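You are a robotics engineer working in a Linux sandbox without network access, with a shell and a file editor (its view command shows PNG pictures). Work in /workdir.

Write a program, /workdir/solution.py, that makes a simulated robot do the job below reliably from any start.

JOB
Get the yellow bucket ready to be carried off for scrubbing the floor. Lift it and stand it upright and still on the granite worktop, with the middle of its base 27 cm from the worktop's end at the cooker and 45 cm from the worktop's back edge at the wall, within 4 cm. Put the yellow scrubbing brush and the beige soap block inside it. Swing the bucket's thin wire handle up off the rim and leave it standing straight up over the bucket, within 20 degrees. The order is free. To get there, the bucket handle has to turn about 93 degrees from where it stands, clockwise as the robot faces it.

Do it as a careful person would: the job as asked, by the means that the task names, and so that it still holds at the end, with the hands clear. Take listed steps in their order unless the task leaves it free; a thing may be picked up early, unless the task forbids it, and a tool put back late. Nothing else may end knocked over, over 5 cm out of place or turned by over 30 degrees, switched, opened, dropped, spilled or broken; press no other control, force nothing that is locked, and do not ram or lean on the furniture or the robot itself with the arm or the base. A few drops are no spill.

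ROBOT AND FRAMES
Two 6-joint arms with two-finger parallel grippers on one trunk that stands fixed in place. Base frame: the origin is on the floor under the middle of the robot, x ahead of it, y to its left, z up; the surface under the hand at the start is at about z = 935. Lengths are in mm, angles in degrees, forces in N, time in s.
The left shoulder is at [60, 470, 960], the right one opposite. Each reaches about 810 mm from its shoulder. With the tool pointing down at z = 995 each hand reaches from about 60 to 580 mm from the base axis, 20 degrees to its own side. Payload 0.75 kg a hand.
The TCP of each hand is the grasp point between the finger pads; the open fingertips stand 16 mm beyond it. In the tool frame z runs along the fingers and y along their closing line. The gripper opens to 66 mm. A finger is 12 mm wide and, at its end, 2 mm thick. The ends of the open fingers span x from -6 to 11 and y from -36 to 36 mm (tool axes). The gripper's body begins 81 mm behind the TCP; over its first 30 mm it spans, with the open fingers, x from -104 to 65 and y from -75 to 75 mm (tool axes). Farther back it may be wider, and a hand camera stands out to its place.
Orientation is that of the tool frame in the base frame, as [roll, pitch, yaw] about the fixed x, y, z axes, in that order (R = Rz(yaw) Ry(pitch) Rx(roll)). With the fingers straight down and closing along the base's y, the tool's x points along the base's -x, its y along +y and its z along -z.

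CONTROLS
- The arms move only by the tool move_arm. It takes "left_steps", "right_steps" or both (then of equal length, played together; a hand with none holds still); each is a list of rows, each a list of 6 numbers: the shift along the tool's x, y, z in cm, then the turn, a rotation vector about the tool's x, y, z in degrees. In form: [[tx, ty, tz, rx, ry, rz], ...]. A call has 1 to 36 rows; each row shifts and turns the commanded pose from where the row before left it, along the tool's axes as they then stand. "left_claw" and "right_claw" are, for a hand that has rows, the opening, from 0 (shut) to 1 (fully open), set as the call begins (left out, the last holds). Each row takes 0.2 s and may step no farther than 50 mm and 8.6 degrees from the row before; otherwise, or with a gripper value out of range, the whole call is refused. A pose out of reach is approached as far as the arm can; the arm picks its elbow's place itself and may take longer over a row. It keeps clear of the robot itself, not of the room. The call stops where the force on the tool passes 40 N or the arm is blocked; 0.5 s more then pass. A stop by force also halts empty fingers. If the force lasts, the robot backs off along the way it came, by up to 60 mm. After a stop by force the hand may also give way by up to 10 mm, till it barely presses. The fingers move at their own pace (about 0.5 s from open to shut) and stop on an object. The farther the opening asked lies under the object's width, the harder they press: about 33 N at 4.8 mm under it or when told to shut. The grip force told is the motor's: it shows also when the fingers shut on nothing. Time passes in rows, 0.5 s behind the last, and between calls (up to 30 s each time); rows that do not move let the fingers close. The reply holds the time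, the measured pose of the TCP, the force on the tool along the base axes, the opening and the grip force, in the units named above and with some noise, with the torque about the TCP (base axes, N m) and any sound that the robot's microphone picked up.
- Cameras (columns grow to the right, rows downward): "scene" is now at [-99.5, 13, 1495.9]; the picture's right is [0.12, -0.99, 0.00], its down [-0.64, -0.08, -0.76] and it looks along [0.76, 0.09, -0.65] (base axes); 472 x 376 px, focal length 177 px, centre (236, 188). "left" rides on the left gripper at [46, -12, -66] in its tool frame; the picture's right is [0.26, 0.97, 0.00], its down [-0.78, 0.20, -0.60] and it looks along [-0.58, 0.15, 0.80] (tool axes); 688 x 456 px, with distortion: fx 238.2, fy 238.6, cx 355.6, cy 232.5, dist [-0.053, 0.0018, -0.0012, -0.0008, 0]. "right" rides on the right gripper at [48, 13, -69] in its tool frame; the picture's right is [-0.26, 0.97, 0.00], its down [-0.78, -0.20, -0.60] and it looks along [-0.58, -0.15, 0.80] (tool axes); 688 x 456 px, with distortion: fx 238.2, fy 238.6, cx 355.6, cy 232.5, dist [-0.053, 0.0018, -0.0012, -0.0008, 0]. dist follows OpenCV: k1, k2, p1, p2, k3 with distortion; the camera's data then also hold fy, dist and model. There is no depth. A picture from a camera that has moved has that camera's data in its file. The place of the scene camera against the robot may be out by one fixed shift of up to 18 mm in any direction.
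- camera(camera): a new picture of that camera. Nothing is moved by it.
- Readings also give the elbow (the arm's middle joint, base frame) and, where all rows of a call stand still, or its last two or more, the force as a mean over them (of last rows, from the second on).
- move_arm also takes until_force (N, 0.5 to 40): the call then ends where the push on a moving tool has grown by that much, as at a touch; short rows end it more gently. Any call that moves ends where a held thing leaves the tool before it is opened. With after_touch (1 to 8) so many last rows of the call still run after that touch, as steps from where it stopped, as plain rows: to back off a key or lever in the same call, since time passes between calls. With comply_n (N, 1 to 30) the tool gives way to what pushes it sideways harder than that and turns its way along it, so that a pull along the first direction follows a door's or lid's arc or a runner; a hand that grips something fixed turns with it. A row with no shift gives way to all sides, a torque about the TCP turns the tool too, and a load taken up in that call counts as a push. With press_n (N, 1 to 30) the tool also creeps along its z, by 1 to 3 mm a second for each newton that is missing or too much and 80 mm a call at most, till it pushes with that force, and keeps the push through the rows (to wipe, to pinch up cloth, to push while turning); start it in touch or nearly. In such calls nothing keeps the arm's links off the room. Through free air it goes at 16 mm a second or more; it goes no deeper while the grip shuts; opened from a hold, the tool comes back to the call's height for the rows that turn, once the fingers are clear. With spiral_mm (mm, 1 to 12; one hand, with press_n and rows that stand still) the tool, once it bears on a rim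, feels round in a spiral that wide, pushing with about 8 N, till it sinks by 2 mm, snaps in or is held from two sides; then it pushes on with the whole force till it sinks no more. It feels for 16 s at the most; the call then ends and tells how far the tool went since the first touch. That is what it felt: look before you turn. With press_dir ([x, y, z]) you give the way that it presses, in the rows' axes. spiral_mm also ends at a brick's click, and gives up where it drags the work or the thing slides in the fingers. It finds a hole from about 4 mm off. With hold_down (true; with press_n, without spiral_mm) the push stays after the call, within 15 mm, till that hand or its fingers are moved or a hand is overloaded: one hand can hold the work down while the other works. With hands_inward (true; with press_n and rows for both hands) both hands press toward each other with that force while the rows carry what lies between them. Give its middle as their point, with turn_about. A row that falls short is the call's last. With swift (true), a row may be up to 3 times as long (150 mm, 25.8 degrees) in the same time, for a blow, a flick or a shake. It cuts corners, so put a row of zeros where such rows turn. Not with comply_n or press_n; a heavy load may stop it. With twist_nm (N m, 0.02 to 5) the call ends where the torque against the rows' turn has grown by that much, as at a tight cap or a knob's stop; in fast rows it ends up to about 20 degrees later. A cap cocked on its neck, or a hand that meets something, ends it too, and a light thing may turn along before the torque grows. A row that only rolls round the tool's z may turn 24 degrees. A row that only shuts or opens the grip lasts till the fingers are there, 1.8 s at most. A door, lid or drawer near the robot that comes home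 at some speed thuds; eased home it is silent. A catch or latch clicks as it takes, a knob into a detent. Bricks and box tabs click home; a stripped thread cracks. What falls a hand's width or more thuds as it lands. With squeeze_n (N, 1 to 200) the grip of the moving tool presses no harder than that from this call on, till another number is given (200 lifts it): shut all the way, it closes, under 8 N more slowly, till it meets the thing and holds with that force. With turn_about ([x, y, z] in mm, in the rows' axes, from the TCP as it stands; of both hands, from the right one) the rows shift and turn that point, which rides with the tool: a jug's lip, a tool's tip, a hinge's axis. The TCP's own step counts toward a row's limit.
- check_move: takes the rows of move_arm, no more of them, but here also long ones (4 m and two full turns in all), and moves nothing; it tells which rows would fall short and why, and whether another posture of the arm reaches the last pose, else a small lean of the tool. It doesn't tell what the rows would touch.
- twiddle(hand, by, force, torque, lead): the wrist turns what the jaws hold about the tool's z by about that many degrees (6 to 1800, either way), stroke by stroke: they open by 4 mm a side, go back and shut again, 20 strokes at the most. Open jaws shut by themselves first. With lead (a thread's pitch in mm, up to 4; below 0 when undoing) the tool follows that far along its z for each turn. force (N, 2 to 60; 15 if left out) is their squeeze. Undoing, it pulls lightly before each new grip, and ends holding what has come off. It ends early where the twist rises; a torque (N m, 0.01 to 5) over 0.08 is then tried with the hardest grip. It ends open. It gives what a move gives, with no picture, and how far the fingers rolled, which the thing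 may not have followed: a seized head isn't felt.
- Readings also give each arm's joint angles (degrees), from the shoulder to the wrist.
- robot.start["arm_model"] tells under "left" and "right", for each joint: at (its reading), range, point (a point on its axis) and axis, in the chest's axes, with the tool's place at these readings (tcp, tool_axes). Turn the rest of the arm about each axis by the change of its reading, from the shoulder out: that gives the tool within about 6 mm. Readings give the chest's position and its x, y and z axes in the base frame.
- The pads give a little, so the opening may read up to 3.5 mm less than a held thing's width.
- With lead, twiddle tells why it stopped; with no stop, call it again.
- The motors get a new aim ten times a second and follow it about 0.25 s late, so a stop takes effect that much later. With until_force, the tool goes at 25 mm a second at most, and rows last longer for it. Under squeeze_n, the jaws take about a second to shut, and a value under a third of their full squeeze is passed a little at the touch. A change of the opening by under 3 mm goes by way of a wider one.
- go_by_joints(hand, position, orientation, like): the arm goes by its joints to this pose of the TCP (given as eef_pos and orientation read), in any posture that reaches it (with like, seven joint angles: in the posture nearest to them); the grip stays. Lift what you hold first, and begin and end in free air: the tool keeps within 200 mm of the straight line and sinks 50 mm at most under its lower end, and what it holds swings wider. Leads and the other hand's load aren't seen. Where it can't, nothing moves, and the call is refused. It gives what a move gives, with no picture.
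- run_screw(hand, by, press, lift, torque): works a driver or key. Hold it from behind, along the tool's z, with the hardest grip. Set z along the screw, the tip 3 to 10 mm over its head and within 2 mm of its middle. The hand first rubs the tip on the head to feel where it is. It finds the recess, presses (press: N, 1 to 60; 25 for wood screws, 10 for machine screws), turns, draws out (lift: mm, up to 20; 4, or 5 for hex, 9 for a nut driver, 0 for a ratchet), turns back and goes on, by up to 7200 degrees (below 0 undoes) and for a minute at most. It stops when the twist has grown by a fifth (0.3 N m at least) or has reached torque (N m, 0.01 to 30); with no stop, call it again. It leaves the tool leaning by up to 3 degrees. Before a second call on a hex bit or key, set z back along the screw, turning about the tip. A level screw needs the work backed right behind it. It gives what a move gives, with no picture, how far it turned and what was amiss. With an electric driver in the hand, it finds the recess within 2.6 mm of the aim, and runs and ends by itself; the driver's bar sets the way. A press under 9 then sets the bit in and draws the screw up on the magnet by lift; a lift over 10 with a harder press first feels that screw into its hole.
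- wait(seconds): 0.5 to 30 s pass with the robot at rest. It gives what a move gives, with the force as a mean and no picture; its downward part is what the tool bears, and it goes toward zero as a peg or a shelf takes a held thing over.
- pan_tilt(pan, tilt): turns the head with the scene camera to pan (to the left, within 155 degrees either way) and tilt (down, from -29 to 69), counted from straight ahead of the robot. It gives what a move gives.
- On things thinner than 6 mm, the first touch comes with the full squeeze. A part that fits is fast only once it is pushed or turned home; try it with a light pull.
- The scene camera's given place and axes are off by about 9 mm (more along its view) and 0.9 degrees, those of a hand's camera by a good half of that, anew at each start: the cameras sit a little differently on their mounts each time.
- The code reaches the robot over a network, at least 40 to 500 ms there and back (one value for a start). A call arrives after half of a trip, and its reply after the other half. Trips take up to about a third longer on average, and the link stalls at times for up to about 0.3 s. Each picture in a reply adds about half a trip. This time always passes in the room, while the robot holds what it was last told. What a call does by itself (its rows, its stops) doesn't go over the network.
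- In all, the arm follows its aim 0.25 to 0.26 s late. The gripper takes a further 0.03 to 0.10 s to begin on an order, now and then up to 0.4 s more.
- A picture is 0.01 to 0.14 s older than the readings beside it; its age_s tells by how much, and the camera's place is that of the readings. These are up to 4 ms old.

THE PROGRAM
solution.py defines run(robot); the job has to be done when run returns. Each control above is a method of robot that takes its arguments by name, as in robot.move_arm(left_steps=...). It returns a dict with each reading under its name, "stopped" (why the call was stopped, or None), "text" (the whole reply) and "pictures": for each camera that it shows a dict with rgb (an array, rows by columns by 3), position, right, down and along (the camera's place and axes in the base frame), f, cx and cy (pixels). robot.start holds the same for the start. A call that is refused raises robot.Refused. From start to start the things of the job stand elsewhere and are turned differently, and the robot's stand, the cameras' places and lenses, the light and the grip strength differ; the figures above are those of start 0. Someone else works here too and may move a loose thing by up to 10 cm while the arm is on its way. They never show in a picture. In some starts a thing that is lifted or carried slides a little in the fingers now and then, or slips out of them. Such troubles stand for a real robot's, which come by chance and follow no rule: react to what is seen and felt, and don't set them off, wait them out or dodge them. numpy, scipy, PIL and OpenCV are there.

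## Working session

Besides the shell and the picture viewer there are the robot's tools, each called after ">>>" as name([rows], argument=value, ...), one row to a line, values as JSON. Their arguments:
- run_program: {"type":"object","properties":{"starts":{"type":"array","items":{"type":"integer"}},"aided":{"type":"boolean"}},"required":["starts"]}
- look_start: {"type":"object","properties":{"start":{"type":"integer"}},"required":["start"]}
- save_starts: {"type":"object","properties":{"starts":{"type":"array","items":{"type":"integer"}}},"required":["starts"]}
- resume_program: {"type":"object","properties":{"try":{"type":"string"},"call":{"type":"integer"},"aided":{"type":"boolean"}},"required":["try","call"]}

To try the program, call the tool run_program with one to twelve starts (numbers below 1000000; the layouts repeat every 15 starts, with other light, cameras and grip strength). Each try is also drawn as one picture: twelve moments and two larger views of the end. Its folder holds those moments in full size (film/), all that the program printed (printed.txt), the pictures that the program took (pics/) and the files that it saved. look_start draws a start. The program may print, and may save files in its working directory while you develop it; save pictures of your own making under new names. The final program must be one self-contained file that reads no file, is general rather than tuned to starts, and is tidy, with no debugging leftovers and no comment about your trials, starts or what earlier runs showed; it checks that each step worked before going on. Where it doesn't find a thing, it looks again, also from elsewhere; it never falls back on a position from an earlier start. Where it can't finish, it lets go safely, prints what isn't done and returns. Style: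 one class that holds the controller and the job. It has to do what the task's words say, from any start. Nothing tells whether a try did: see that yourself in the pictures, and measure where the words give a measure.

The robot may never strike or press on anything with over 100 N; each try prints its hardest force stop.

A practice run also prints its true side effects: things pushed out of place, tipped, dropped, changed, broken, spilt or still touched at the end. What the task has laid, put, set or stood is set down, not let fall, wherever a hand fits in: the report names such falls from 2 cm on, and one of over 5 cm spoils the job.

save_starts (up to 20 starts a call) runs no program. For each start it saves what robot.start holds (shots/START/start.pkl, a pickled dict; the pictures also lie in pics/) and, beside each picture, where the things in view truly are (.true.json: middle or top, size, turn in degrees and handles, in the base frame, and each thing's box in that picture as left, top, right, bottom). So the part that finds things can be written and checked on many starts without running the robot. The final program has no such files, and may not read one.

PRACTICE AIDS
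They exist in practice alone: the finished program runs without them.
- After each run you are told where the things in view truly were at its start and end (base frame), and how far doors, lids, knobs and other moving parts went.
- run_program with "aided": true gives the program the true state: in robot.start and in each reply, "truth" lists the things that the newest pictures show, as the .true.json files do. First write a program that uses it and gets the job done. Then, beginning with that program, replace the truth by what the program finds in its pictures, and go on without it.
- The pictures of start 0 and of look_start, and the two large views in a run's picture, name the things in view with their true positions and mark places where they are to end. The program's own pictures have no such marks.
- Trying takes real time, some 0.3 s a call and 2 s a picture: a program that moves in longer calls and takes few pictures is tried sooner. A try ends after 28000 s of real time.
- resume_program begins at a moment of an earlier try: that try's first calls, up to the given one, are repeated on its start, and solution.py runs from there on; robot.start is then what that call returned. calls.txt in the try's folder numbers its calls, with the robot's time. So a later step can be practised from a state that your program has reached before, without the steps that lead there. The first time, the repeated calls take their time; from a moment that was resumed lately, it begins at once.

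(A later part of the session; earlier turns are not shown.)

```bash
                half, end = rim_pose((centre[:2] + spot) / 2, side + turn / 2, lean, flip), rim_pose(spot, side + turn, lean, flip)
                margin = ease(hand, raised(end, 40.0), backed(end, 70.0), raised(half, 40.0), end, *poses)
                if margin > 3.0:
                    cost = max(self.handle_astray(spot, handle + turn) - 15.0, 0.0) / 4.0 + abs(turn) / 40.0
                    cost += (abs(lean) / 35.0) ** 2 - min(margin, 12.0) / 3.0 - min(free, 15.0) / 7.0
                    plans.append((cost + (abs(wrap(side - handle)) > 160.0), hand, side, lean, flip, turn))
        if not plans:
            raise Trouble("no hand can take the bucket by its rim")
        return min(plans)[1:]

    def carry_by_rim(self, spot):
        hand, side, lean, flip, turn = self.plan_rim_carry(spot)
        try:
            self.close_in(hand, self.bucket, lambda: rim_pose(self.bucket.x, side, lean, flip), (110.0, 60.0), 50.0)
            if abs(wrap(side - self.handle_side()[0])) < 102.0:
                raise Trouble("the handle lies where the rim was to be taken")
            centre = self.bucket.x[:2]
            spot = spot + np.clip(centre - self.surveyed, -15.0, 15.0)
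            way = [self.levelled(hand, rim_pose(centre + (spot - centre) * share, side + turn * share, lean, flip))
                   for share in np.linspace(0.0, 1.0, 9)]
            self.move(hand, backed(way[0], 60.0), way[0], step=15.0, within=3.0)
            if self.grip(hand, 0.0) < 2.0:
                raise Trouble("the fingers missed the rim")
            try:
                self.move(hand, raised(way[0], 40.0), step=10.0)
                self.move(hand, *[raised(pose, 40.0) for pose in way], step=15.0, turn=4.0)
                self.votes = np.roll(self.votes, round(turn / 3.0))
                self.bucket.x[:2] = spot
            finally:
                self.move(hand, (at_height(self.meant[hand][0], way[0][0][2]), self.meant[hand][1]), step=6.0)
        finally:
            self.grip(hand, 50.0)
            self.back_off(hand, 80.0)

    # Loading the bucket

    @staticmethod
    def grasp_pose(thing, heading, lean, sideways):
        heading += wrap(thing.x[3] - heading, 180.0)
        axes = tool(heading, lean, sideways)
        return thing.x[:3] + UP * thing.grasp - way_to(heading) * 8.0 * math.sin(math.radians(lean)), axes

    def plan_pick(self, thing):
        points, plans = hand_points(FULLY_OPEN), []
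        for style in itertools.product(thing.x[3] + np.array([0.0, 180.0]), range(0, 46, 5), range(-40, 41, 5)):
            pose = self.grasp_pose(thing, *style)
            poses = [backed(pose, 80.0), raised(pose, 50.0), pose]
            margin = ease("left", *poses)
            if margin > 2.0:
                gap = self.clearance("left", poses, points[points[:, 2] < 0.0], ignore=thing)
                cost = abs(style[1] - 15.0) * 0.2 + abs(style[2]) * thing.sideways - min(margin, 10.0) * 0.6 - min(gap, 20.0) * 0.5
                plans += [(cost, *style)] * int(gap > 0.0)
        if not plans:
            raise Trouble(f"the hand cannot get at the {thing.name}")
        return min(plans)[1:]

    def pick(self, thing):
        style = self.plan_pick(thing)
        try:
            self.close_in("left", thing, lambda: self.grasp_pose(thing, *style), (80.0, 35.0, 0.0), FULLY_OPEN)
            if abs(self.grip("left", 0.0) - thing.width + 2.0) > 7.0:
                raise Trouble(f"the fingers missed the {thing.name}")
        except Trouble:
            self.grip("left", FULLY_OPEN)
            self.back_off("left", 80.0)
            raise
        p, axes = self.grasp_pose(thing, *style)
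        self.load = [(part @ rot_z(thing.x[3]).T + thing.x[:3] - p) @ axes for part in thing.parts + [thing.feet] if len(part)]
        thing.x = None
        self.move("left", raised(self.meant["left"], 50.0), step=15.0)
        return style

    def plan_way_in(self, thing, lean, sideways):
        """Poses from over the rim down to where the held thing rests on the floor or on what is there already."""
        centre = self.bucket.x
        ahead = azimuth_of(centre[:2] - SHOULDER["left"][:2])
        held, points = np.vstack(self.load), hand_points(min(thing.width + 15.0, FULLY_OPEN))
        bottom = FLOOR + 38.0 * (self.soap not in self.outside)

        def best_pose(height, tips, rolls):
            options = []
            for tip, roll in itertools.product(tips, rolls):
                axes = tool(ahead, lean + tip, sideways * roll)
                turned = held @ axes.T
                middle = np.r_[(turned.min(0) + turned.max(0))[:2] / 2, turned[:, 2].min()]
                for forward, left in itertools.product(range(-24, 25, 4), (-8, 0, 8)):
                    pose = at_height(centre, height) - middle + rot_z(ahead) @ [forward, left, 0.0], axes
                    margin = ease("left", pose)
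                    if margin > 2.0:
                        room = gap_in_bucket(centre, arm_points("left", pose, points)), gap_in_bucket(centre, turned + pose[0])
                        cost = abs(tip) * 0.15 + (1.0 - roll) * abs(sideways) * 0.1 + math.hypot(forward, left) * 0.03
                        options.append((cost - min(room[0], 16.0) - min(room[1], 14.0) * 1.5 - min(margin, 8.0), roll, pose))
            if not options:
                raise Trouble("the hand cannot reach into the bucket")
            return min(options, key=lambda option: option[0])[1:]

        roll, last = best_pose(bottom, range(-20, 16, 5), (1.0, 0.5, 0.0))
        heights = np.linspace(RIM + 25.0, bottom, 7)[:-1]
        return [best_pose(height, range(-20, 51, 5), (roll,))[1] for height in heights] + [last]

    def stow(self, thing):
        _, lean, sideways = self.pick(thing)
        top = self.plan_way_in(thing, lean, sideways)[0]
        self.travel("left", (top[0] - 50.0 * unit(at_height(top[0] - SHOULDER["left"], 0.0)), top[1]))
        self.look_closer("left", self.bucket)
        way = [self.levelled("left", pose) for pose in self.plan_way_in(thing, lean, sideways)]
        self.move("left", *way[:2], step=15.0, turn=4.0, within=4.0)
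        self.move("left", *way[2:], step=10.0, turn=4.0)
        self.grip("left", thing.width + 15.0)
        self.load = []
        self.outside.remove(thing)
        self.move("left", *way[-2::-1], step=20.0, turn=5.0)

    # The handle

    def raise_handle(self):
        def pose_at(angle, lean, depth, below):
            return hook_pose(self.bucket.x, self.bucket.x[3], angle, lean, flip, depth, below)

        def arc():
            return [pose_at(angle, 50.0 + max(60.0 - angle, 0.0) / 4.0, 11.0 + min(93.0 - angle, 40.0) / 8.0, on_pad)
                    for angle in np.linspace(HANDLE_AT_REST, 0.0, 13)]

        on_pad = FULLY_OPEN / 2 - GRIP_RADIUS
        flip = 1
        flip = max((1, -1), key=lambda flip: ease("left", hook_pose(self.bucket.x, self.bucket.x[3], 93.0, 50.0, flip, 0, 0)))
        self.close_in("left", self.bucket, lambda: pose_at(HANDLE_AT_REST, 50.0, 0.0, on_pad - 13.0), (90.0, 40.0), FULLY_OPEN)
        under = self.levelled("left", pose_at(HANDLE_AT_REST, 50.0, 0.0, on_pad - 13.0))
        self.move("left", backed(under, 40.0), under, step=10.0, within=2.0)
        self.look("left")
        way = [self.levelled("left", pose) for pose in arc()]
        self.move("left", *way[:5], step=5.0)
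        self.look("left")
        self.move("left", raised(way[4], -15.0), step=5.0)
        self.robot.wait(seconds=2)
        self.move("left", *way[4:], step=7.0, within=3.0)
        self.look("left")
        self.handle_up = True
        hold = self.levelled("left", pose_at(0.0, 75.0, 18.0, 0.0))
        self.move("left", hold, step=6.0, within=2.0)
        self.look("left")
        self.grip("left", 0.0)
        self.move("left", raised(hold, 40.0), step=7.0)
        self.look("scene")
        shift = np.r_[self.goal - self.surveyed, 0.0]
        there = hold[0] + shift, rot_z(wrap(azimuth_of(hold[0] + shift - SHOULDER["left"]) - azimuth_of(hold[1][:, 2]))) @ hold[1]
        self.move("left", raised(there, 40.0), step=10.0, turn=4.0)
        self.move("left", there, step=5.0)
        self.grip("left", 50.0)
        self.look("left")
        self.back_off("left", 90.0)
        self.look("left")

    # The job

    def work(self):
        self.look("scene", self.robot.start["pictures"]["scene"])
        self.look("left", self.robot.start["pictures"]["left"])
        for _ in range(10):
            try:
                self.go_home()
                self.survey()
                if self.handle_up:
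                    return
                spot = self.loading_spot()
                centre = self.bucket.x
                if self.unfitness(centre) > self.unfitness(spot) + 4.0 or self.handle_astray(centre, centre[3]) > 45.0:
                    self.carry_by_rim(spot)
                elif self.outside:
                    self.stow(self.outside[0])
                else:
                    self.raise_handle()
            except Trouble as trouble:
                print(trouble)


def run(robot):
    BucketJob(robot).work()
E
cat > harness.py <<'E'


import pickle, traceback
np.set_printoptions(precision=0, suppress=True, linewidth=200)
class Spy:
    def __init__(s,robot):
        s._r=robot; s.start=robot.start; s.Refused=robot.Refused; s.log=[('start',{},robot.start)]; s.truth={}; s._t(robot.start); s.n=0; s.out=[]; s.fits=[]
    def _t(s,rep):
        for t in rep.get('truth') or []: s.truth[t['name']]=t
    def __getattr__(s,n):
        f=getattr(s._r,n)
        def g(**k):
            rep=f(**k); s.n+=1; s._t(rep); s.log.append((n,k,rep))
            if n=='move_arm':
                h='left' if 'left_steps' in k else 'right'
                s.say(f"  {h[0]}{len(k[h+'_steps'])} p={np.array(rep[h+'_eef_pos'])} e={np.array(rep[h+'_eef_pos'])-s.job.meant[h][0]} w={rep[h+'_gripper_width']} {(rep['stopped'] or '')[:90]}{s.state()}")
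            return rep
        return g
    def state(s):
        ex=''; T=s.truth
        for n,k in (('bucket','B'),('soap block','S'),('scrubbing brush','R')):
            if n in T: ex+=f" {k}{[int(v) for v in T[n]['centre']]}y{T[n]['yaw']:.0f}t{T[n]['tilt']:.0f}".replace(', ',',')
        if 'bucket handle' in T: ex+=f" H{T['bucket handle']['now']:.0f}"
        return ex
    def say(s,t): s.out.append(f"#{s.n} {t}")
class Traced(BucketJob):
    def fit(s,view,thing,guesses):
        r=super().fit(view,thing,guesses); t=s.robot.truth.get({'soap':'soap block','brush':'scrubbing brush'}.get(thing.name,thing.name))
        if r is not None: s.robot.fits.append((s.robot.n,thing.name,r.x.copy(),view.eye,view.tcp))
        if r is None: s.robot.say(f"fit {thing.name} none")
        elif t: s.robot.say(f"fit {thing.name} {'hand' if view.focal[0]>200 else 'scene'} q{r.quality:.2f} err={r.x[:3]-[*t['centre'][:2],949]} yaw {wrap(r.x[3]-t['yaw']+90*(thing is s.bucket),180 if thing is s.soap else 360):.0f} tilt {r.x[4:]}")
        else: s.robot.say(f"fit {thing.name} q{r.quality:.2f} {r.x}")
        return r
for _n in [n for n in vars(BucketJob) if n.startswith('plan_') or n in ('carry_by_rim','stow','raise_handle','carry_by_handle','survey','look_for')]:
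    def _w(n):
        def f(s,*a,**k):
            if not n.startswith('plan_'): s.robot.say(f"{n} {[getattr(v,'name',v) for v in a]}")
            try: r=getattr(BucketJob,n)(s,*a,**k)
            except Trouble as t: s.robot.say(f"TROUBLE in {n}: {t}"); raise
            if n.startswith('plan_') and n!='plan_way_in': s.robot.say(f"{n} -> {r}")
            if n=='survey': s.robot.say(f"goal {s.goal} bucket {s.bucket.x[:2]} handle {np.array(s.handle_side())} mounts {[(m.x,round(m.quality,2)) for m in s.mount.values()]}")
            return r
        return f
    setattr(Traced,_n,_w(_n))
def run(robot):
    robot=Spy(robot); robot.job=Traced(robot)
    try: robot.job.work()
    except Exception: robot.say(traceback.format_exc()); print(traceback.format_exc()[-600:])
    finally:
        pickle.dump(robot.log,open('log.pkl','wb')); pickle.dump(robot.fits,open('fits.pkl','wb')); open('trace.txt','w').write('\n'.join(robot.out)+'\n')
        print(robot.state())
E
cat > build.sh <<'E'
cd /workdir/dev; if [ "$1" = final ]; then cp main.py ../solution.py; else cat main.py harness.py > ../solution.py; fi; python -m py_compile ../solution.py
E
cat > p1.py <<'E'
exec(open('main.py').read())
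import pickle,time,json
np.set_printoptions(precision=0, suppress=True, linewidth=200)
class Fake:
    def __init__(s,i): s.start=pickle.load(open(f'../shots/{i}/start.pkl','rb'))
    def camera(s,camera): return s.start
for i in range(15):
    j=BucketJob(Fake(i)); j.look('scene'); j.look('left'); j.survey(); spot=j.loading_spot()
    out=f"{i} mount {j.mount['left'].x} q{j.mount['left'].quality:.2f} goal {j.goal} H {np.array(j.handle_side())} spot {spot} d {apart(spot,SHOULDER['left']):.0f} u{j.unfitness(spot):.1f}"
    for k in range(3):
        t=time.time()
        try: pl=j.plan_rim_carry(spot)
        except Trouble as e: out+=str(e); break
        j.votes=np.roll(j.votes,round(pl[-1]/3)); j.bucket.x[:2]=spot; a=j.handle_astray(spot,j.handle_side()[0]); out+=f" | {pl} {a:.0f} {time.time()-t:.1f}s"
        if a<45: break
    print(out); out='     '
    for th in (j.soap,j.brush):
        try:
            t=time.time(); st=j.plan_pick(th); p,axes=j.grasp_pose(th,*st)
            j.load=[(part @ rot_z(th.x[3]).T + th.x[:3] - p) @ axes for part in th.parts + [th.feet] if len(part)]
            way=j.plan_way_in(th,*st[1:]); P=between(way[0],way,5,3); pts=hand_points(min(th.width+15,66))
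            out+=f"{th.name} {np.array(st)} hand {min(gap_in_bucket(spot,arm_points('left',q,pts)) for q in P):.0f} held {min(gap_in_bucket(spot,np.vstack(j.load)@q[1].T+q[0]) for q in P):.0f} ease {ease('left',*P):.0f} leans {np.array([math.degrees(math.acos(-q[1][2,2])) for q in way])} z {way[-1][0][2]:.0f} {time.time()-t:.1f}s | "
        except Trouble as e: out+=str(e)
        j.outside.remove(th)
    print(out)
E
python p1.py
```

```text
0 mount [  7.  -2. -14.] q0.66 goal [487.  57.] H [89.  8.] spot [422. 117.] d 506 u0.4 | ('right', 240, 60, -1, 50) 4 0.3s
     soap [339.  15.   0.] hand 3 held 14 ease 8 leans [30. 20. 15. 15. 20. 20. 10.] z 987 0.3s | brush [268.  20.   5.] hand 20 held 3 ease 8 leans [35. 30. 25. 21. 16. 11. 11.] z 1079 0.3s | 
1 mount [ 5.  2. -5.] q0.64 goal [439.  53.] H [-179.    5.] spot [374.  53.] d 522 u1.3 | ('right', 310, 50, -1, -40) 15 0.1s
     soap [363.  25.   0.] hand 5 held 15 ease 9 leans [30. 25. 25. 20. 20. 20. 10.] z 993 0.3s | brush [-0. 15.  0.] hand 5 held 0 ease 8 leans [45. 35. 30. 25. 35. 15. 10.] z 1073 0.3s | 
2 mount [ 4.  4. -2.] q0.63 goal [480.  63.] H [-161.    8.] spot [415. 128.] d 493 u0.0 | ('left', 60, -60, 1, -50) 12 0.1s
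     soap [ 2. 15.  0.] hand 5 held 14 ease 10 leans [25. 15. 15. 15. 20. 20. 10.] z 987 0.3s | brush [329.  15.   0.] hand 12 held 0 ease 9 leans [40. 30. 25. 15. 35. 10. 10.] z 1073 0.3s | 
3 mount [2. 4. 0.] q0.66 goal [493.  49.] H [-17.  28.] spot [428.  79.] d 537 u2.8 | ('right', 140, -60, 1, 70) 81 0.2s | ('right', 260, 60, -1, 60) 21 0.2s
     soap [376.  20.   0.] hand -0 held 14 ease 9 leans [35. 25. 20. 20. 20. 20. 10.] z 990 0.3s | brush [378.  15.   0.] hand 5 held 1 ease 8 leans [45. 35. 35. 30. 35. 15. 10.] z 1073 0.3s | 
4 mount [ 2. -0. -3.] q0.62 goal [498.  45.] H [-11.  27.] spot [433.  85.] d 536 u3.0 | ('right', 140, -60, 1, 60) 85 0.2s | ('left', 200, 60, -1, 50) 34 0.2s
     soap [319.  15.   0.] hand -1 held 14 ease 8 leans [35. 25. 15. 15. 20. 20. 10.] z 987 0.3s | brush [385.  20. -25.] hand 13 held 2 ease 7 leans [42. 37. 37. 28. 23. 19. 16.] z 1081 0.3s | 
5 mount [ 3. -0. -7.] q0.65 goal [481.  73.] H [-84.   9.] spot [416.  68.] d 537 u3.1 | ('left', 110, -60, 1, -100) 46 0.2s | ('right', 310, 50, -1, -30) 16 0.2s
     soap [323.  20.   0.] hand -0 held 14 ease 9 leans [35. 25. 20. 20. 20. 20. 10.] z 990 0.3s | brush [59. 15.  0.] hand 5 held 0 ease 8 leans [45. 40. 35. 30. 35. 15. 10.] z 1073 0.3s | 
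6 mount [-6.  1.  2.] q0.65 goal [441.   9.] H [-13.  26.] spot [376.  94.] d 491 u0.0 | ('right', 140, -60, 1, 80) 63 0.2s | ('right', 270, 60, -1, 50) 12 0.2s
     soap [219.  15.   0.] hand 5 held 14 ease 8 leans [25. 15. 15. 15. 20. 20. 10.] z 987 0.3s | brush [422.  15. -10.] hand 13 held 2 ease 9 leans [35. 30. 25. 20. 35. 10. 10.] z 1075 0.3s | 
7 mount [-2.  2. -4.] q0.57 goal [450. 113.] H [-5. 30.] spot [384.  98.] d 494 u0.0 | ('left', 150, 60, -1, 110) 25 0.3s
     soap [117.  15.   0.] hand 5 held 14 ease 9 leans [25. 15. 15. 15. 20. 20. 10.] z 987 0.3s | brush [416.  15.   0.] hand 12 held 2 ease 7 leans [35. 30. 25. 15. 35. 10. 10.] z 1073 0.3s | 
8 mount [-3.  2. -2.] q0.56 goal [480.  59.] H [-7. 28.] spot [415.  89.] d 521 u1.2 | ('left', 160, 60, -1, 100) 41 0.2s
     soap [198.  15.   0.] hand 2 held 14 ease 9 leans [30. 20. 15. 15. 20. 20.  5.] z 990 0.3s | brush [278.  15.  20.] hand 7 held 2 ease 9 leans [45. 35. 30. 25. 35. 15. 10.] z 1075 0.3s | 
9 mount [ 1. -0. -6.] q0.65 goal [508.  51.] H [-101.    7.] spot [444.  91.] d 539 u3.1 | ('left', 90, -60, 1, -70) 54 0.1s | ('left', 60, -60, 1, -40) 15 0.2s
     soap [283.  25.   0.] hand -0 held 15 ease 9 leans [35. 25. 25. 20. 20. 20. 10.] z 993 0.3s | brush [370.  30.  -5.] hand 13 held 4 ease 8 leans [45. 40. 35. 30. 25. 20. 15.] z 1085 0.3s | 
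10 mount [-10.   1.   8.] q0.54 goal [443.  57.] H [114.  31.] spot [378.  62.] d 517 u1.1 | ('right', 290, 40, -1, 0) 14 0.2s
     soap [202.  15.   0.] hand 4 held 14 ease 9 leans [30. 20. 15. 15. 20. 20.  5.] z 990 0.3s | brush [389.  15.   0.] hand 11 held 1 ease 9 leans [40. 35. 30. 30. 35. 10. 10.] z 1073 0.3s | 
11 mount [-8. -2. -6.] q0.61 goal [437.  -3.] H [-178.    6.] spot [372.  42.] d 529 u2.7 | ('right', 310, 50, -1, -50) 5 0.1s
     soap [32. 15.  0.] hand -1 held 14 ease 8 leans [35. 25. 15. 15. 20. 20. 10.] z 987 0.3s | brush [345.  15. -30.] hand 11 held 1 ease 8 leans [42. 38. 33. 29. 25. 21. 18.] z 1075 0.3s | 
12 mount [  7.   5. -10.] q0.66 goal [443. 105.] H [-84.  11.] spot [378.  95.] d 492 u0.0 | ('left', 90, -60, 1, -90) 56 0.1s | ('left', 50, -50, 1, -40) 17 0.2s
     soap [323.  15.   0.] hand 5 held 14 ease 8 leans [25. 15. 15. 15. 20. 20. 10.] z 987 0.3s | brush [342.  15.   0.] hand 12 held 2 ease 8 leans [35. 30. 25. 15. 35. 10. 10.] z 1073 0.3s | 
13 mount [-4.  3. -1.] q0.63 goal [452.  49.] H [98.  7.] spot [388. 104.] d 491 u0.0 | ('right', 250, 50, -1, 40) 5 0.2s
     soap [356.  15.   0.] hand 5 held 14 ease 8 leans [25. 15. 15. 15. 20. 20. 10.] z 987 0.3s | brush [78. 15.  0.] hand 12 held 0 ease 8 leans [40. 30. 25. 20. 35. 10. 10.] z 1073 0.3s | 
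14 mount [-0. -1.  4.] q0.65 goal [482. 113.] H [-11.  30.] spot [417.  98.] d 516 u0.9 | ('left', 160, 60, -1, 100) 46 0.2s | ('right', 270, 60, -1, 30) 16 0.1s
     soap [264.  15.  20.] hand 2 held 17 ease 8 leans [30. 20. 15. 15. 15. 15. 10.] z 993 0.3s | brush [381.  15.  -5.] hand 12 held 2 ease 8 leans [40. 35. 30. 30. 35. 10. 10.] z 1073 0.3s | 
```

```bash
cd /workdir/dev && wc -l main.py harness.py build.sh && sed -n 1,420p main.py
```

```text
  893 main.py
   51 harness.py
    1 build.sh
  945 total
"""Puts the soap and the brush in the bucket, raises its handle and stands it at its place on the worktop.

The empty bucket is first carried by its rim to where the left hand can reach its floor, with the handle
turned towards that hand. It is loaded there, the handle is swung up, and it is carried to its place by it.
Lengths are in mm and angles in degrees; a pose is a position and a matrix of tool axes.
"""
import itertools
import math
from types import SimpleNamespace

import cv2
import numpy as np
from scipy.spatial.transform import Rotation

UP = np.array([0.0, 0.0, 1.0])
SHOULDER = {"left": np.array([60.0, 470.0, 960.0]), "right": np.array([60.0, -470.0, 960.0])}
UPPER_ARM, FOREARM, HAND, ELBOW_KINK = 305.9, 300.0, 199.7, 11.31
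FINGERTIP, FULLY_OPEN = 16.0, 66.0

TABLE, WORKTOP_DEPTH, WORKTOP_THICKNESS = 949.0, 615.0, 30.0
FROM_END, FROM_BACK, PLACE_TOLERANCE, HANDLE_TOLERANCE = 270.0, 450.0, 40.0, 20.0

FLOOR, PIVOT, RIM = TABLE + 3.0, TABLE + 196.0, TABLE + 212.0
HANDLE_RADIUS, HANDLE_AT_REST, GRIP_RADIUS = 117.0, 93.0, 7.0
AROUND = np.arange(0.0, 360.0, 3.0)


class Trouble(Exception):
    """A step did not work out; the job looks again and goes on from what it sees."""


# Geometry

def unit(v):
    return np.asarray(v, float) / np.linalg.norm(v)


def way_to(azimuth):
    return np.array([math.cos(math.radians(azimuth)), math.sin(math.radians(azimuth)), 0.0])


def azimuth_of(v):
    return math.degrees(math.atan2(v[1], v[0]))


def apart(a, b):
    return math.hypot(a[0] - b[0], a[1] - b[1])


def at_height(place, height):
    return np.array([place[0], place[1], height])


def wrap(angle, period=360.0):
    return (angle + period / 2) % period - period / 2


def rot_y(angle):
    c, s = math.cos(math.radians(angle)), math.sin(math.radians(angle))
    return np.array([[c, 0.0, s], [0.0, 1.0, 0.0], [-s, 0.0, c]])


def rot_z(angle):
    c, s = math.cos(math.radians(angle)), math.sin(math.radians(angle))
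    return np.array([[c, -s, 0.0], [s, c, 0.0], [0.0, 0.0, 1.0]])


def rot_vector(degrees):
    return cv2.Rodrigues(np.radians(np.asarray(degrees, float)))[0]


def turn_of(matrix):
    return Rotation.from_matrix(matrix).as_rotvec(degrees=True)


def tool(heading, lean, sideways=0.0):
    """Tool axes with the fingers down, leaning towards a heading and to its left, and closing across it."""
    return rot_vector(way_to(heading) * sideways) @ rot_z(heading) @ rot_y(180.0 - lean)


def tool_from(fingers, closing):
    z = unit(fingers)
    y = unit(closing - z * (z @ closing))
    return np.column_stack([np.cross(y, z), y, z])


def backed(pose, distance):
    return pose[0] - distance * pose[1][:, 2], pose[1]


def raised(pose, height):
    return pose[0] + height * UP, pose[1]


def between(start, way, step, turn):
    """The poses along straight lines from start through way, at most step mm and turn degrees apart."""
    poses, (p0, r0) = [], start
    for p1, r1 in way:
        swing = turn_of(r0.T @ r1)
        count = max(1, math.ceil(max(np.linalg.norm(p1 - p0) / step, np.linalg.norm(swing) / turn)))
        poses += [(p0 + (p1 - p0) * k / count, r0 @ rot_vector(swing * k / count)) for k in range(1, count + 1)]
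        p0, r0 = p1, r1
    return poses


# The arm

def joints_for(hand, position, axes):
    """Waist, shoulder, elbow, forearm roll, wrist pitch and spin, or None if out of reach."""
    x, y, z = position - HAND * axes[:, 2] - SHOULDER[hand]
    span = math.sqrt(x * x + y * y + z * z)
    if not 150.0 < span < UPPER_ARM + FOREARM - 0.5:
        return None
    waist = math.degrees(math.atan2(y, x))
    line = math.atan2(math.hypot(x, y), z)
    upper = math.degrees(line - math.acos((UPPER_ARM ** 2 + span ** 2 - FOREARM ** 2) / (2 * UPPER_ARM * span)))
    fore = math.degrees(line + math.acos((FOREARM ** 2 + span ** 2 - UPPER_ARM ** 2) / (2 * FOREARM * span)))
    m = (rot_z(waist) @ rot_y(fore)).T @ axes
    wrist = [math.atan2(m[1, 2], m[0, 2]), math.acos(max(-1.0, min(1.0, m[2, 2]))), math.atan2(m[2, 1], -m[2, 0])]
    return np.array([waist, upper - ELBOW_KINK, fore - upper + ELBOW_KINK, *np.degrees(wrist)])


def pose_for(hand, q):
    upper, fore = rot_z(q[0]) @ rot_y(q[1] + ELBOW_KINK), rot_z(q[0]) @ rot_y(q[1] + q[2])
    axes = fore @ rot_z(q[3]) @ rot_y(q[4]) @ rot_z(q[5])
    return SHOULDER[hand] + UPPER_ARM * upper[:, 2] + FOREARM * fore[:, 2] + HAND * axes[:, 2], axes


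def ease(hand, *poses):
    """How far, in degrees, the poses keep from the joints' limits, the stretched arm and the straight wrist."""
    least = 99.0
    for pose in poses:
        q = joints_for(hand, *pose)
        if q is None:
            return -99.0
        least = min(least, q[1] + 60.0, q[2] - 28.0, 165.0 - q[2], 100.0 - abs(q[3]), q[4] - 12.0, 121.0 - q[4], 165.0 - abs(q[5]))
    return least


def hand_points(opening):
    """Points on the hand's outer edges in tool axes: fingers, body, camera and sensor block."""
    w = opening / 2
    chains = [[(6, w, 16), (25, w + 25, -45), (25, w + 42, -81), (30, 50, -115), (25, 25, -200)],
              [(-4, w, 16), (-22, w + 25, -45), (-22, w + 42, -81), (-30, 50, -115), (-25, 25, -200)],
              [(63, 0, -76), (63, 25, -76), (63, 25, -111), (30, 25, -150)],
              [(-30, 21, -81), (-104, 21, -88), (-104, 21, -135), (-30, 21, -150)]]
    half = np.vstack([np.linspace(a, b, 5) for chain in chains for a, b in zip(chain, chain[1:])])
    return np.vstack([half, half * [1, -1, 1]])


def arm_points(hand, pose, points):
    """Points given in tool axes, and the forearm's underside, in the base frame."""
    q = joints_for(hand, *pose)
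    forearm = rot_z(q[0]) @ rot_y(q[1] + q[2])
    underside = np.linspace((24.0, 0.0, 0.0), (32.0, 0.0, -200.0), 12) @ forearm.T - HAND * pose[1][:, 2]
    return np.vstack([points @ pose[1].T, underside]) + pose[0]


# Shapes of the things, as convex parts standing on z = 0

def ring(radius, height, count=48):
    angle = np.arange(count) * 2 * np.pi / count
    return np.column_stack([radius * np.cos(angle), radius * np.sin(angle), np.full(count, float(height))])


def prism(half_outline, low, high, bevel):
    """A plate, mirrored about the x axis, with its top and bottom edges bevelled."""
    full = np.vstack([half_outline, np.array(half_outline) * [1, -1]])
    small = full * (1.0 - bevel / np.abs(full).max(0))
    levels = ((small, low), (full, low + bevel), (full, high - bevel), (small, high))
    return np.vstack([np.insert(points, 2, z, axis=1) for points, z in levels])


def block_parts(length, width, height):
    x, y = length / 2, width / 2
    return [prism([(-x, y - 2.5), (-x + 2.5, y), (x - 2.5, y), (x, y - 2.5)], 0.0, height, 2.5)]


def brush_parts():
    plate = prism([(-81, 16), (-78, 24), (-69, 28), (43, 28), (57, 25), (78, 9), (81.5, 3)], 26.0, 37.5, 3.0)
    oval = np.vstack([ring(math.cos(a), math.sin(a), 8) for a in np.radians([-75, -35, 0, 35, 75])])[:, [0, 2, 1]] * [8, 14, 8]
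    loop = [oval + [x, 0, z] for x, z in ((58, 35), (49.5, 67), (38, 76), (-53, 76), (-64, 67), (-63, 35))]
    return [plate] + [np.vstack(pair) for pair in zip(loop, loop[1:])]


def bristle_ends():
    return np.array([(x, y, 0.0) for x, y in ((-76, 22), (-76, -22), (0, 30), (0, -30), (50, 26), (50, -26), (76, 0))])


def bucket_parts():
    """Wall and lip; the spout points along -x and the handle rests along +x."""
    spout = 6.8 * np.exp(-((np.arange(96) * 3.75 - 180.0) / 12.0) ** 2)
    lip = [ring(radius + spout, height, 96) for radius, height in ((108.4, 204.3), (108.4, 210), (106.4, 212))]
    return [np.vstack([ring(77.4, 0), ring(80.4, 4), ring(105, 205)]), np.vstack(lip)]


def finger_parts(opening, whole=False):
    """The two fingers in tool axes: their pointed halves, or with whole also their backs."""
    def section(x0, x1, y0, y1, z):
        return np.array([[x, opening / 2 + y, z] for x in (x0, x1) for y in (y0, y1)], float)

    parts = [np.vstack([section(-3.4, 6.8, 0.3, 1.2, 16), section(-21.6, 18.9, 4.8, 23.3, -40)])]
    if whole:
        parts.append(np.vstack([section(-22, 23, 4, 27, -38), section(-26, 30, 4, 34, -46), section(-26, 30, 4, 42, -60)]))
    return parts + [part * [1, -1, 1] for part in parts]


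def gap_in_bucket(centre, points):
    """How far points that are meant to be in or over the bucket keep from its wall and rim."""
    inward = 76.0 + 0.127 * (np.minimum(points[:, 2], RIM) - FLOOR) - np.linalg.norm(points[:, :2] - centre[:2], axis=1)
    return np.maximum(inward, points[:, 2] - RIM).min()


def rim_pose(centre, side, lean, flip):
    """Pinching the rim at an azimuth, the fingers lying in the wall and leaning along it."""
    wall = rot_z(side) @ rot_y(7.0)
    fingers = wall @ [0.0, math.sin(math.radians(lean)), -math.cos(math.radians(lean))]
    return at_height(centre, RIM - 17.0) + 103.0 * way_to(side), tool_from(fingers, flip * wall[:, 0])


def hook_pose(centre, side, angle, lean, flip, depth, below):
    """One finger under the handle's grip, which is depth from its tip and lies below the middle of the jaws."""
    grip = at_height(centre, PIVOT) + HANDLE_RADIUS * rot_z(side) @ rot_y(angle)[:, 2]
    frame = rot_z(side) @ rot_y(lean)
    fingers, upper = -frame[:, 2], -frame[:, 0]
    return grip + (depth - FINGERTIP) * fingers + below * upper, tool_from(fingers, flip * upper)


# Pictures

def view_of(picture):
    u, _, vt = np.linalg.svd(np.column_stack([picture["right"], picture["down"], picture["along"]]))
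    rgb, eye = np.asarray(picture["rgb"], np.float32), np.array(picture["position"], float)
    return SimpleNamespace(
        rgb=rgb, eye=eye, tcp=eye, axes=u @ vt, free=np.ones(rgb.shape[:2], np.float32),
        focal=np.array([picture["f"], picture.get("fy", picture["f"])]), centre=np.array([picture["cx"], picture["cy"]]),
        dist=np.array(picture.get("dist", np.zeros(5)), float))


def project(view, points):
    local = (np.asarray(points, float) - view.eye) @ view.axes
    depth = np.maximum(local[..., 2], 0.4 * np.linalg.norm(local[..., :2], axis=-1) + 1e-6)
    x, y = local[..., 0] / depth, local[..., 1] / depth
    k1, k2, p1, p2, k3 = view.dist
    r2 = x * x + y * y
    radial = 1 + r2 * (k1 + r2 * (k2 + r2 * k3))
    bent = [x * radial + 2 * p1 * x * y + p2 * (r2 + 2 * x * x), y * radial + p1 * (r2 + 2 * y * y) + 2 * p2 * x * y]
    return np.stack(bent, -1) * view.focal + view.centre


def sample(image, pixels):
    """The image's values at a grid of pixels; 0 beyond its borders."""
    pixels = np.asarray(pixels, np.float32)
    return cv2.remap(image, np.ascontiguousarray(pixels[..., 0]), np.ascontiguousarray(pixels[..., 1]), cv2.INTER_LINEAR)


def covered(view, parts, margin):
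    """The pixels that convex parts cover, widened by a margin."""
    mask = np.zeros(view.free.shape, np.uint8)
    for part in parts:
        cv2.fillConvexPoly(mask, cv2.convexHull(project(view, part).round().astype(np.int32)), 1)
    return cv2.dilate(mask, np.ones((2 * margin + 1,) * 2))


def as_seen(view, parts, x):
    """Parts set at x[:3] and turned by x[3], as they look to a camera whose hand is tilted by x[4:6] unread."""
    turn, tilt = rot_z(x[3]), rot_vector([x[4], x[5], 0.0])
    return [(part @ turn.T + x[:3] - view.tcp) @ tilt + view.tcp for part in parts]


def granite_samples(view):
    x, y = np.meshgrid(np.arange(360.0, 680.0, 8), np.arange(-150.0, 560.0, 8))
    pixels = project(view, np.dstack([x, y, np.full_like(x, TABLE)]))
    colours = sample(cv2.GaussianBlur(view.rgb, (0, 0), 1.5), pixels).reshape(-1, 3)
    red, green, blue = colours.T
    return colours[(green > 60) & (blue > 0.6 * green) & (blue < 0.95 * green) & (red < 1.3 * green)]


def tint(view, granite):
    """Adds each pixel's brightness, redness and blueness, all 1 on the granite, and its warmth, 0 there."""
    rgb = cv2.GaussianBlur(view.rgb, (0, 0), 0.6) / np.float32(granite) + 0.03
    view.light, view.red, view.blue = rgb[..., 1], rgb[..., 0] / rgb[..., 1], rgb[..., 2] / rgb[..., 1]
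    view.warmth = view.light * (1.0 - view.blue) + 0.15 * (np.minimum(view.light, 1.0) - 1.0)


def all_of(*margins):
    """A score for each pixel: +1 where all margins are well above 0, -1 where one is well below."""
    return np.clip(np.minimum.reduce(margins), -1.0, 1.0)


def yellow_score(view):
    yellow = np.maximum((0.56 - view.blue) / 0.15, (view.warmth - 0.4) / 0.12)
    return all_of(yellow, (1.30 - 0.12 * view.blue - view.red) / 0.04, (view.light - 0.33) / 0.12)


def beige_score(view):
    return all_of((view.warmth - 0.12) / 0.06, (0.54 - view.warmth) / 0.06, (1.22 - view.red) / 0.04)


def granite_score(view):
    light, red, blue = (cv2.GaussianBlur(image, (0, 0), 0.7) for image in (view.light, view.red, view.blue))
    return all_of((0.06 - np.abs(red - 1.0)) / 0.03, (0.16 - np.abs(blue - 0.98)) / 0.08, (light - 0.4) / 0.15)


def finger_score(view):
    return all_of((0.45 - cv2.medianBlur(view.light * np.maximum(view.red, 1.0), 3)) / 0.2)


def outline(parts, eye, count):
    """Points on the silhouette of convex parts seen from eye: the two corners each lies between, and its share."""
    corners = np.vstack(parts) - eye
    along = unit((corners / np.linalg.norm(corners, axis=1)[:, None]).mean(0))
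    local = corners @ tool_from(along, np.cross(along, [0.31, 0.77, 0.56]))
    flat = local[:, :2] / np.maximum(local[:, 2:], 1.0)
    firsts = np.cumsum([0] + [len(part) for part in parts])
    hulls = [a + cv2.convexHull(flat[a:b].astype(np.float32), returnPoints=False).ravel() for a, b in zip(firsts, firsts[1:])]
    sight = local / np.linalg.norm(local, axis=1)[:, None]
    runs = [np.r_[0, np.cumsum(np.linalg.norm(sight[np.roll(h, -1)] - sight[h], axis=1))] for h in hulls]
    gap = sum(run[-1] for run in runs) / count
    found = []
    for hull, run in zip(hulls, runs):
        at = np.interp(np.arange(gap / 2, run[-1], gap), run, np.arange(len(run)))
        a, b, share = hull[at.astype(int)], np.roll(hull, -1)[at.astype(int)], at % 1.0
        point = local[a] + (local[b] - local[a]) * share[:, None]
        point = point[:, :2] / np.maximum(point[:, 2:], 1.0)
        free = np.ones(len(a), bool)
        for other in hulls:
            if other is not hull:
                edge, to = flat[np.roll(other, -1)] - flat[other], point[:, None] - flat[other]
                free &= (edge[:, 0] * to[..., 1] - edge[:, 1] * to[..., 0]).min(1) < 0
        found.append((a[free], b[free], share[free]))
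    return [np.concatenate(column) for column in zip(*found)]


def find_edges(score, pixels, normals, reach, band):
    """Along each normal, the offset at which the score steps from +1 to -1 (else nan), and whether it is in view."""
    steps = np.arange(-reach - band, reach + band + 1.0)
    profile = sample(score, pixels[:, None] + normals[:, None] * steps[:, None])
    total = np.cumsum(np.insert(profile, 0, 0.0, axis=1), axis=1)
    at = np.arange(band, len(steps) - band)
    inside, outside = (total[:, at] - total[:, at - band]) / band, (total[:, at + 1 + band] - total[:, at + 1]) / band
    strength, is_edge = inside - outside, (inside > 0.35) & (outside < -0.35)
    best = np.argmax(strength * is_edge - 0.4 * np.abs(steps[at]) / reach, axis=1)
    row, inner = np.arange(len(pixels)), np.clip(best, 1, len(at) - 2)
    low, mid, high = strength[row, inner - 1], strength[row, inner], strength[row, inner + 1]
    offset = steps[at][inner] + np.clip((high - low) / np.maximum(2 * (2 * mid - low - high), 1e-3), -1, 1)
    seen = (np.abs(profile[:, reach:reach + 2 * band + 1]) > 0.02).mean(1) > 0.8
    return np.where(is_edge[row, best], offset, np.nan), seen


def match_outline(view, score, parts, reach, count=300):
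    a, b, share = outline(parts, view.eye, count)
    corners = np.vstack(parts)
    edge = corners[b] - corners[a]
    points = corners[a] + edge * share[:, None]
    pixels = project(view, points)
    along = project(view, points + 0.2 * edge / np.linalg.norm(edge, axis=1)[:, None]) - pixels
    normals = along[:, ::-1] * [1, -1] / np.maximum(np.linalg.norm(along, axis=1), 1e-9)[:, None]
    offset, seen = find_edges(score, pixels, normals, reach, 2 if view.focal[0] < 200 else 4)
    return SimpleNamespace(a=a, b=b, share=share, pixels=pixels, normals=normals, offset=offset, seen=seen)


def fit_outline(view, score, parts_at, guess, spread, reaches):
    """Fits the numbers x of a model so that the silhouette of parts_at(x) lies on the score's edges.

    The quality is the share of the outline in view that then matches, and less if little is in view."""
    guess, spread = np.array(guess, float), np.asarray(spread, float)
    x = guess.copy()
    for reach in reaches:
        m = match_outline(view, score, parts_at(x), reach)
        ok = ~np.isnan(m.offset)
        if ok.sum() < 8:
            return SimpleNamespace(x=x, quality=0.0)
        aim = (m.pixels[ok] * m.normals[ok]).sum(1) + m.offset[ok]

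        def misses(values):
            corners = np.vstack(parts_at(values))
            a, b = corners[m.a[ok]], corners[m.b[ok]]
            return (project(view, a + (b - a) * m.share[ok, None]) * m.normals[ok]).sum(1) - aim

        miss = misses(x)
        slopes = np.column_stack([(misses(x + 0.05 * d) - miss) / 0.05 for d in np.eye(len(x))])
        change = np.zeros(len(x))
        for scale in np.maximum(np.array([0.8, 0.5, 0.3, 0.25]) * reach, 1.0):
            weight = 30.0 / max(ok.sum(), 30) / (scale ** 2 + (miss + slopes @ change) ** 2)
            normal = (slopes.T * weight) @ slopes + np.diag(spread ** -2.0)
            change = -np.linalg.solve(normal, slopes.T @ (weight * miss) + (x - guess) / spread ** 2)
        x = x + change
    m = match_outline(view, score, parts_at(x), 4)
    close = np.abs(m.offset) < 2.5
    return SimpleNamespace(x=x, quality=np.sum(1.0 - np.abs(m.offset[close]) / 10.0) / max((m.seen | close).sum(), 50))


def likely_places(view, score, parts, yaws, low, high, count):
    """The places and turns, within a box on the worktop, where the parts would cover most of the score."""
    random, points = np.random.default_rng(0), []
    sizes = np.array([np.prod(np.sort(np.ptp(part, axis=0))[1:]) for part in parts])
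    for part, share in zip(parts, sizes / sizes.sum()):
        a, b = part[random.integers(len(part), size=(2, math.ceil(60 * share)))]
        points.append(0.9 * (a + (b - a) * random.random((len(a), 1)) ** 3) + 0.1 * part.mean(0))
    grid = np.stack(np.meshgrid(np.arange(low[0], high[0], 10.0), np.arange(low[1], high[1], 10.0), [TABLE]), -1).reshape(-1, 3)
    cover = np.array([sample(score, project(view, grid[:, None] + np.vstack(points) @ rot_z(yaw).T)).mean(1) for yaw in yaws])
    places = []
    while len(places) < count and cover.max() > 0.1:
        turn, spot = np.unravel_index(np.argmax(cover), cover.shape)
        places.append(np.array([*grid[spot], yaws[turn], 0.0, 0.0]))
        cover[np.ix_(np.abs(wrap(yaws - yaws[turn])) < 40.0, np.linalg.norm(grid - grid[spot], axis=1) < 50.0)] = 0.0
    return places


def granite_edge(view, axis, places, along, height=TABLE):
    """Going through places on one base axis, where the granite ends; judged over a stretch along the other axis."""
    grid = np.meshgrid(places, along)[::1 - 2 * axis]
    pixels = project(view, np.dstack([*grid, np.full(grid[0].shape, height)]))
    seen = sample(view.free, pixels)
    profile = (sample(granite_score(view), pixels) * seen).sum(0) / np.maximum(seen.sum(0), 4.0)
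    step = np.convolve(profile, np.r_[-np.ones(20), 0.0, np.ones(20)] / 20, "valid")
    return places[20 + np.argmax(step)] if step.max() > 0.6 else None
```

```bash
cd /workdir/dev && cat harness.py build.sh && ls /workdir /workdir/runs
```

```text
import pickle, traceback
np.set_printoptions(precision=0, suppress=True, linewidth=200)
class Spy:
    def __init__(s,robot):
        s._r=robot; s.start=robot.start; s.Refused=robot.Refused; s.log=[('start',{},robot.start)]; s.truth={}; s._t(robot.start); s.n=0; s.out=[]; s.fits=[]
    def _t(s,rep):
        for t in rep.get('truth') or []: s.truth[t['name']]=t
    def __getattr__(s,n):
        f=getattr(s._r,n)
        def g(**k):
            rep=f(**k); s.n+=1; s._t(rep); s.log.append((n,k,rep))
            if n=='move_arm':
                h='left' if 'left_steps' in k else 'right'
                s.say(f"  {h[0]}{len(k[h+'_steps'])} p={np.array(rep[h+'_eef_pos'])} e={np.array(rep[h+'_eef_pos'])-s.job.meant[h][0]} w={rep[h+'_gripper_width']} {(rep['stopped'] or '')[:90]}{s.state()}")
            return rep
        return g
    def state(s):
        ex=''; T=s.truth
        for n,k in (('bucket','B'),('soap block','S'),('scrubbing brush','R')):
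            if n in T: ex+=f" {k}{[int(v) for v in T[n]['centre']]}y{T[n]['yaw']:.0f}t{T[n]['tilt']:.0f}".replace(', ',',')
        if 'bucket handle' in T: ex+=f" H{T['bucket handle']['now']:.0f}"
        return ex
    def say(s,t): s.out.append(f"#{s.n} {t}")
class Traced(BucketJob):
    def fit(s,view,thing,guesses):
        r=super().fit(view,thing,guesses); t=s.robot.truth.get({'soap':'soap block','brush':'scrubbing brush'}.get(thing.name,thing.name))
        if r is not None: s.robot.fits.append((s.robot.n,thing.name,r.x.copy(),view.eye,view.tcp))
        if r is None: s.robot.say(f"fit {thing.name} none")
        elif t: s.robot.say(f"fit {thing.name} {'hand' if view.focal[0]>200 else 'scene'} q{r.quality:.2f} err={r.x[:3]-[*t['centre'][:2],949]} yaw {wrap(r.x[3]-t['yaw']+90*(thing is s.bucket),180 if thing is s.soap else 360):.0f} tilt {r.x[4:]}")
        else: s.robot.say(f"fit {thing.name} q{r.quality:.2f} {r.x}")
        return r
for _n in [n for n in vars(BucketJob) if n.startswith('plan_') or n in ('carry_by_rim','stow','raise_handle','carry_by_handle','survey','look_for')]:
    def _w(n):
        def f(s,*a,**k):
            if not n.startswith('plan_'): s.robot.say(f"{n} {[getattr(v,'name',v) for v in a]}")
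            try: r=getattr(BucketJob,n)(s,*a,**k)
            except Trouble as t: s.robot.say(f"TROUBLE in {n}: {t}"); raise
            if n.startswith('plan_') and n!='plan_way_in': s.robot.say(f"{n} -> {r}")
            if n=='survey': s.robot.say(f"goal {s.goal} bucket {s.bucket.x[:2]} handle {np.array(s.handle_side())} mounts {[(m.x,round(m.quality,2)) for m in s.mount.values()]}")
            return r
        return f
    setattr(Traced,_n,_w(_n))
def run(robot):
    robot=Spy(robot); robot.job=Traced(robot)
    try: robot.job.work()
    except Exception: robot.say(traceback.format_exc()); print(traceback.format_exc()[-600:])
    finally:
        pickle.dump(robot.log,open('log.pkl','wb')); pickle.dump(robot.fits,open('fits.pkl','wb')); open('trace.txt','w').write('\n'.join(robot.out)+'\n')
        print(robot.state())
cd /workdir/dev; if [ "$1" = final ]; then cp main.py ../solution.py; else cat main.py harness.py > ../solution.py; fi; python -m py_compile ../solution.py
/workdir:
dev
pics
runs
shots
solution.py
start0

/workdir/runs:
002_start7
003_start0
004_start0
004_start16
005_start0
006_start7
007_start0
```

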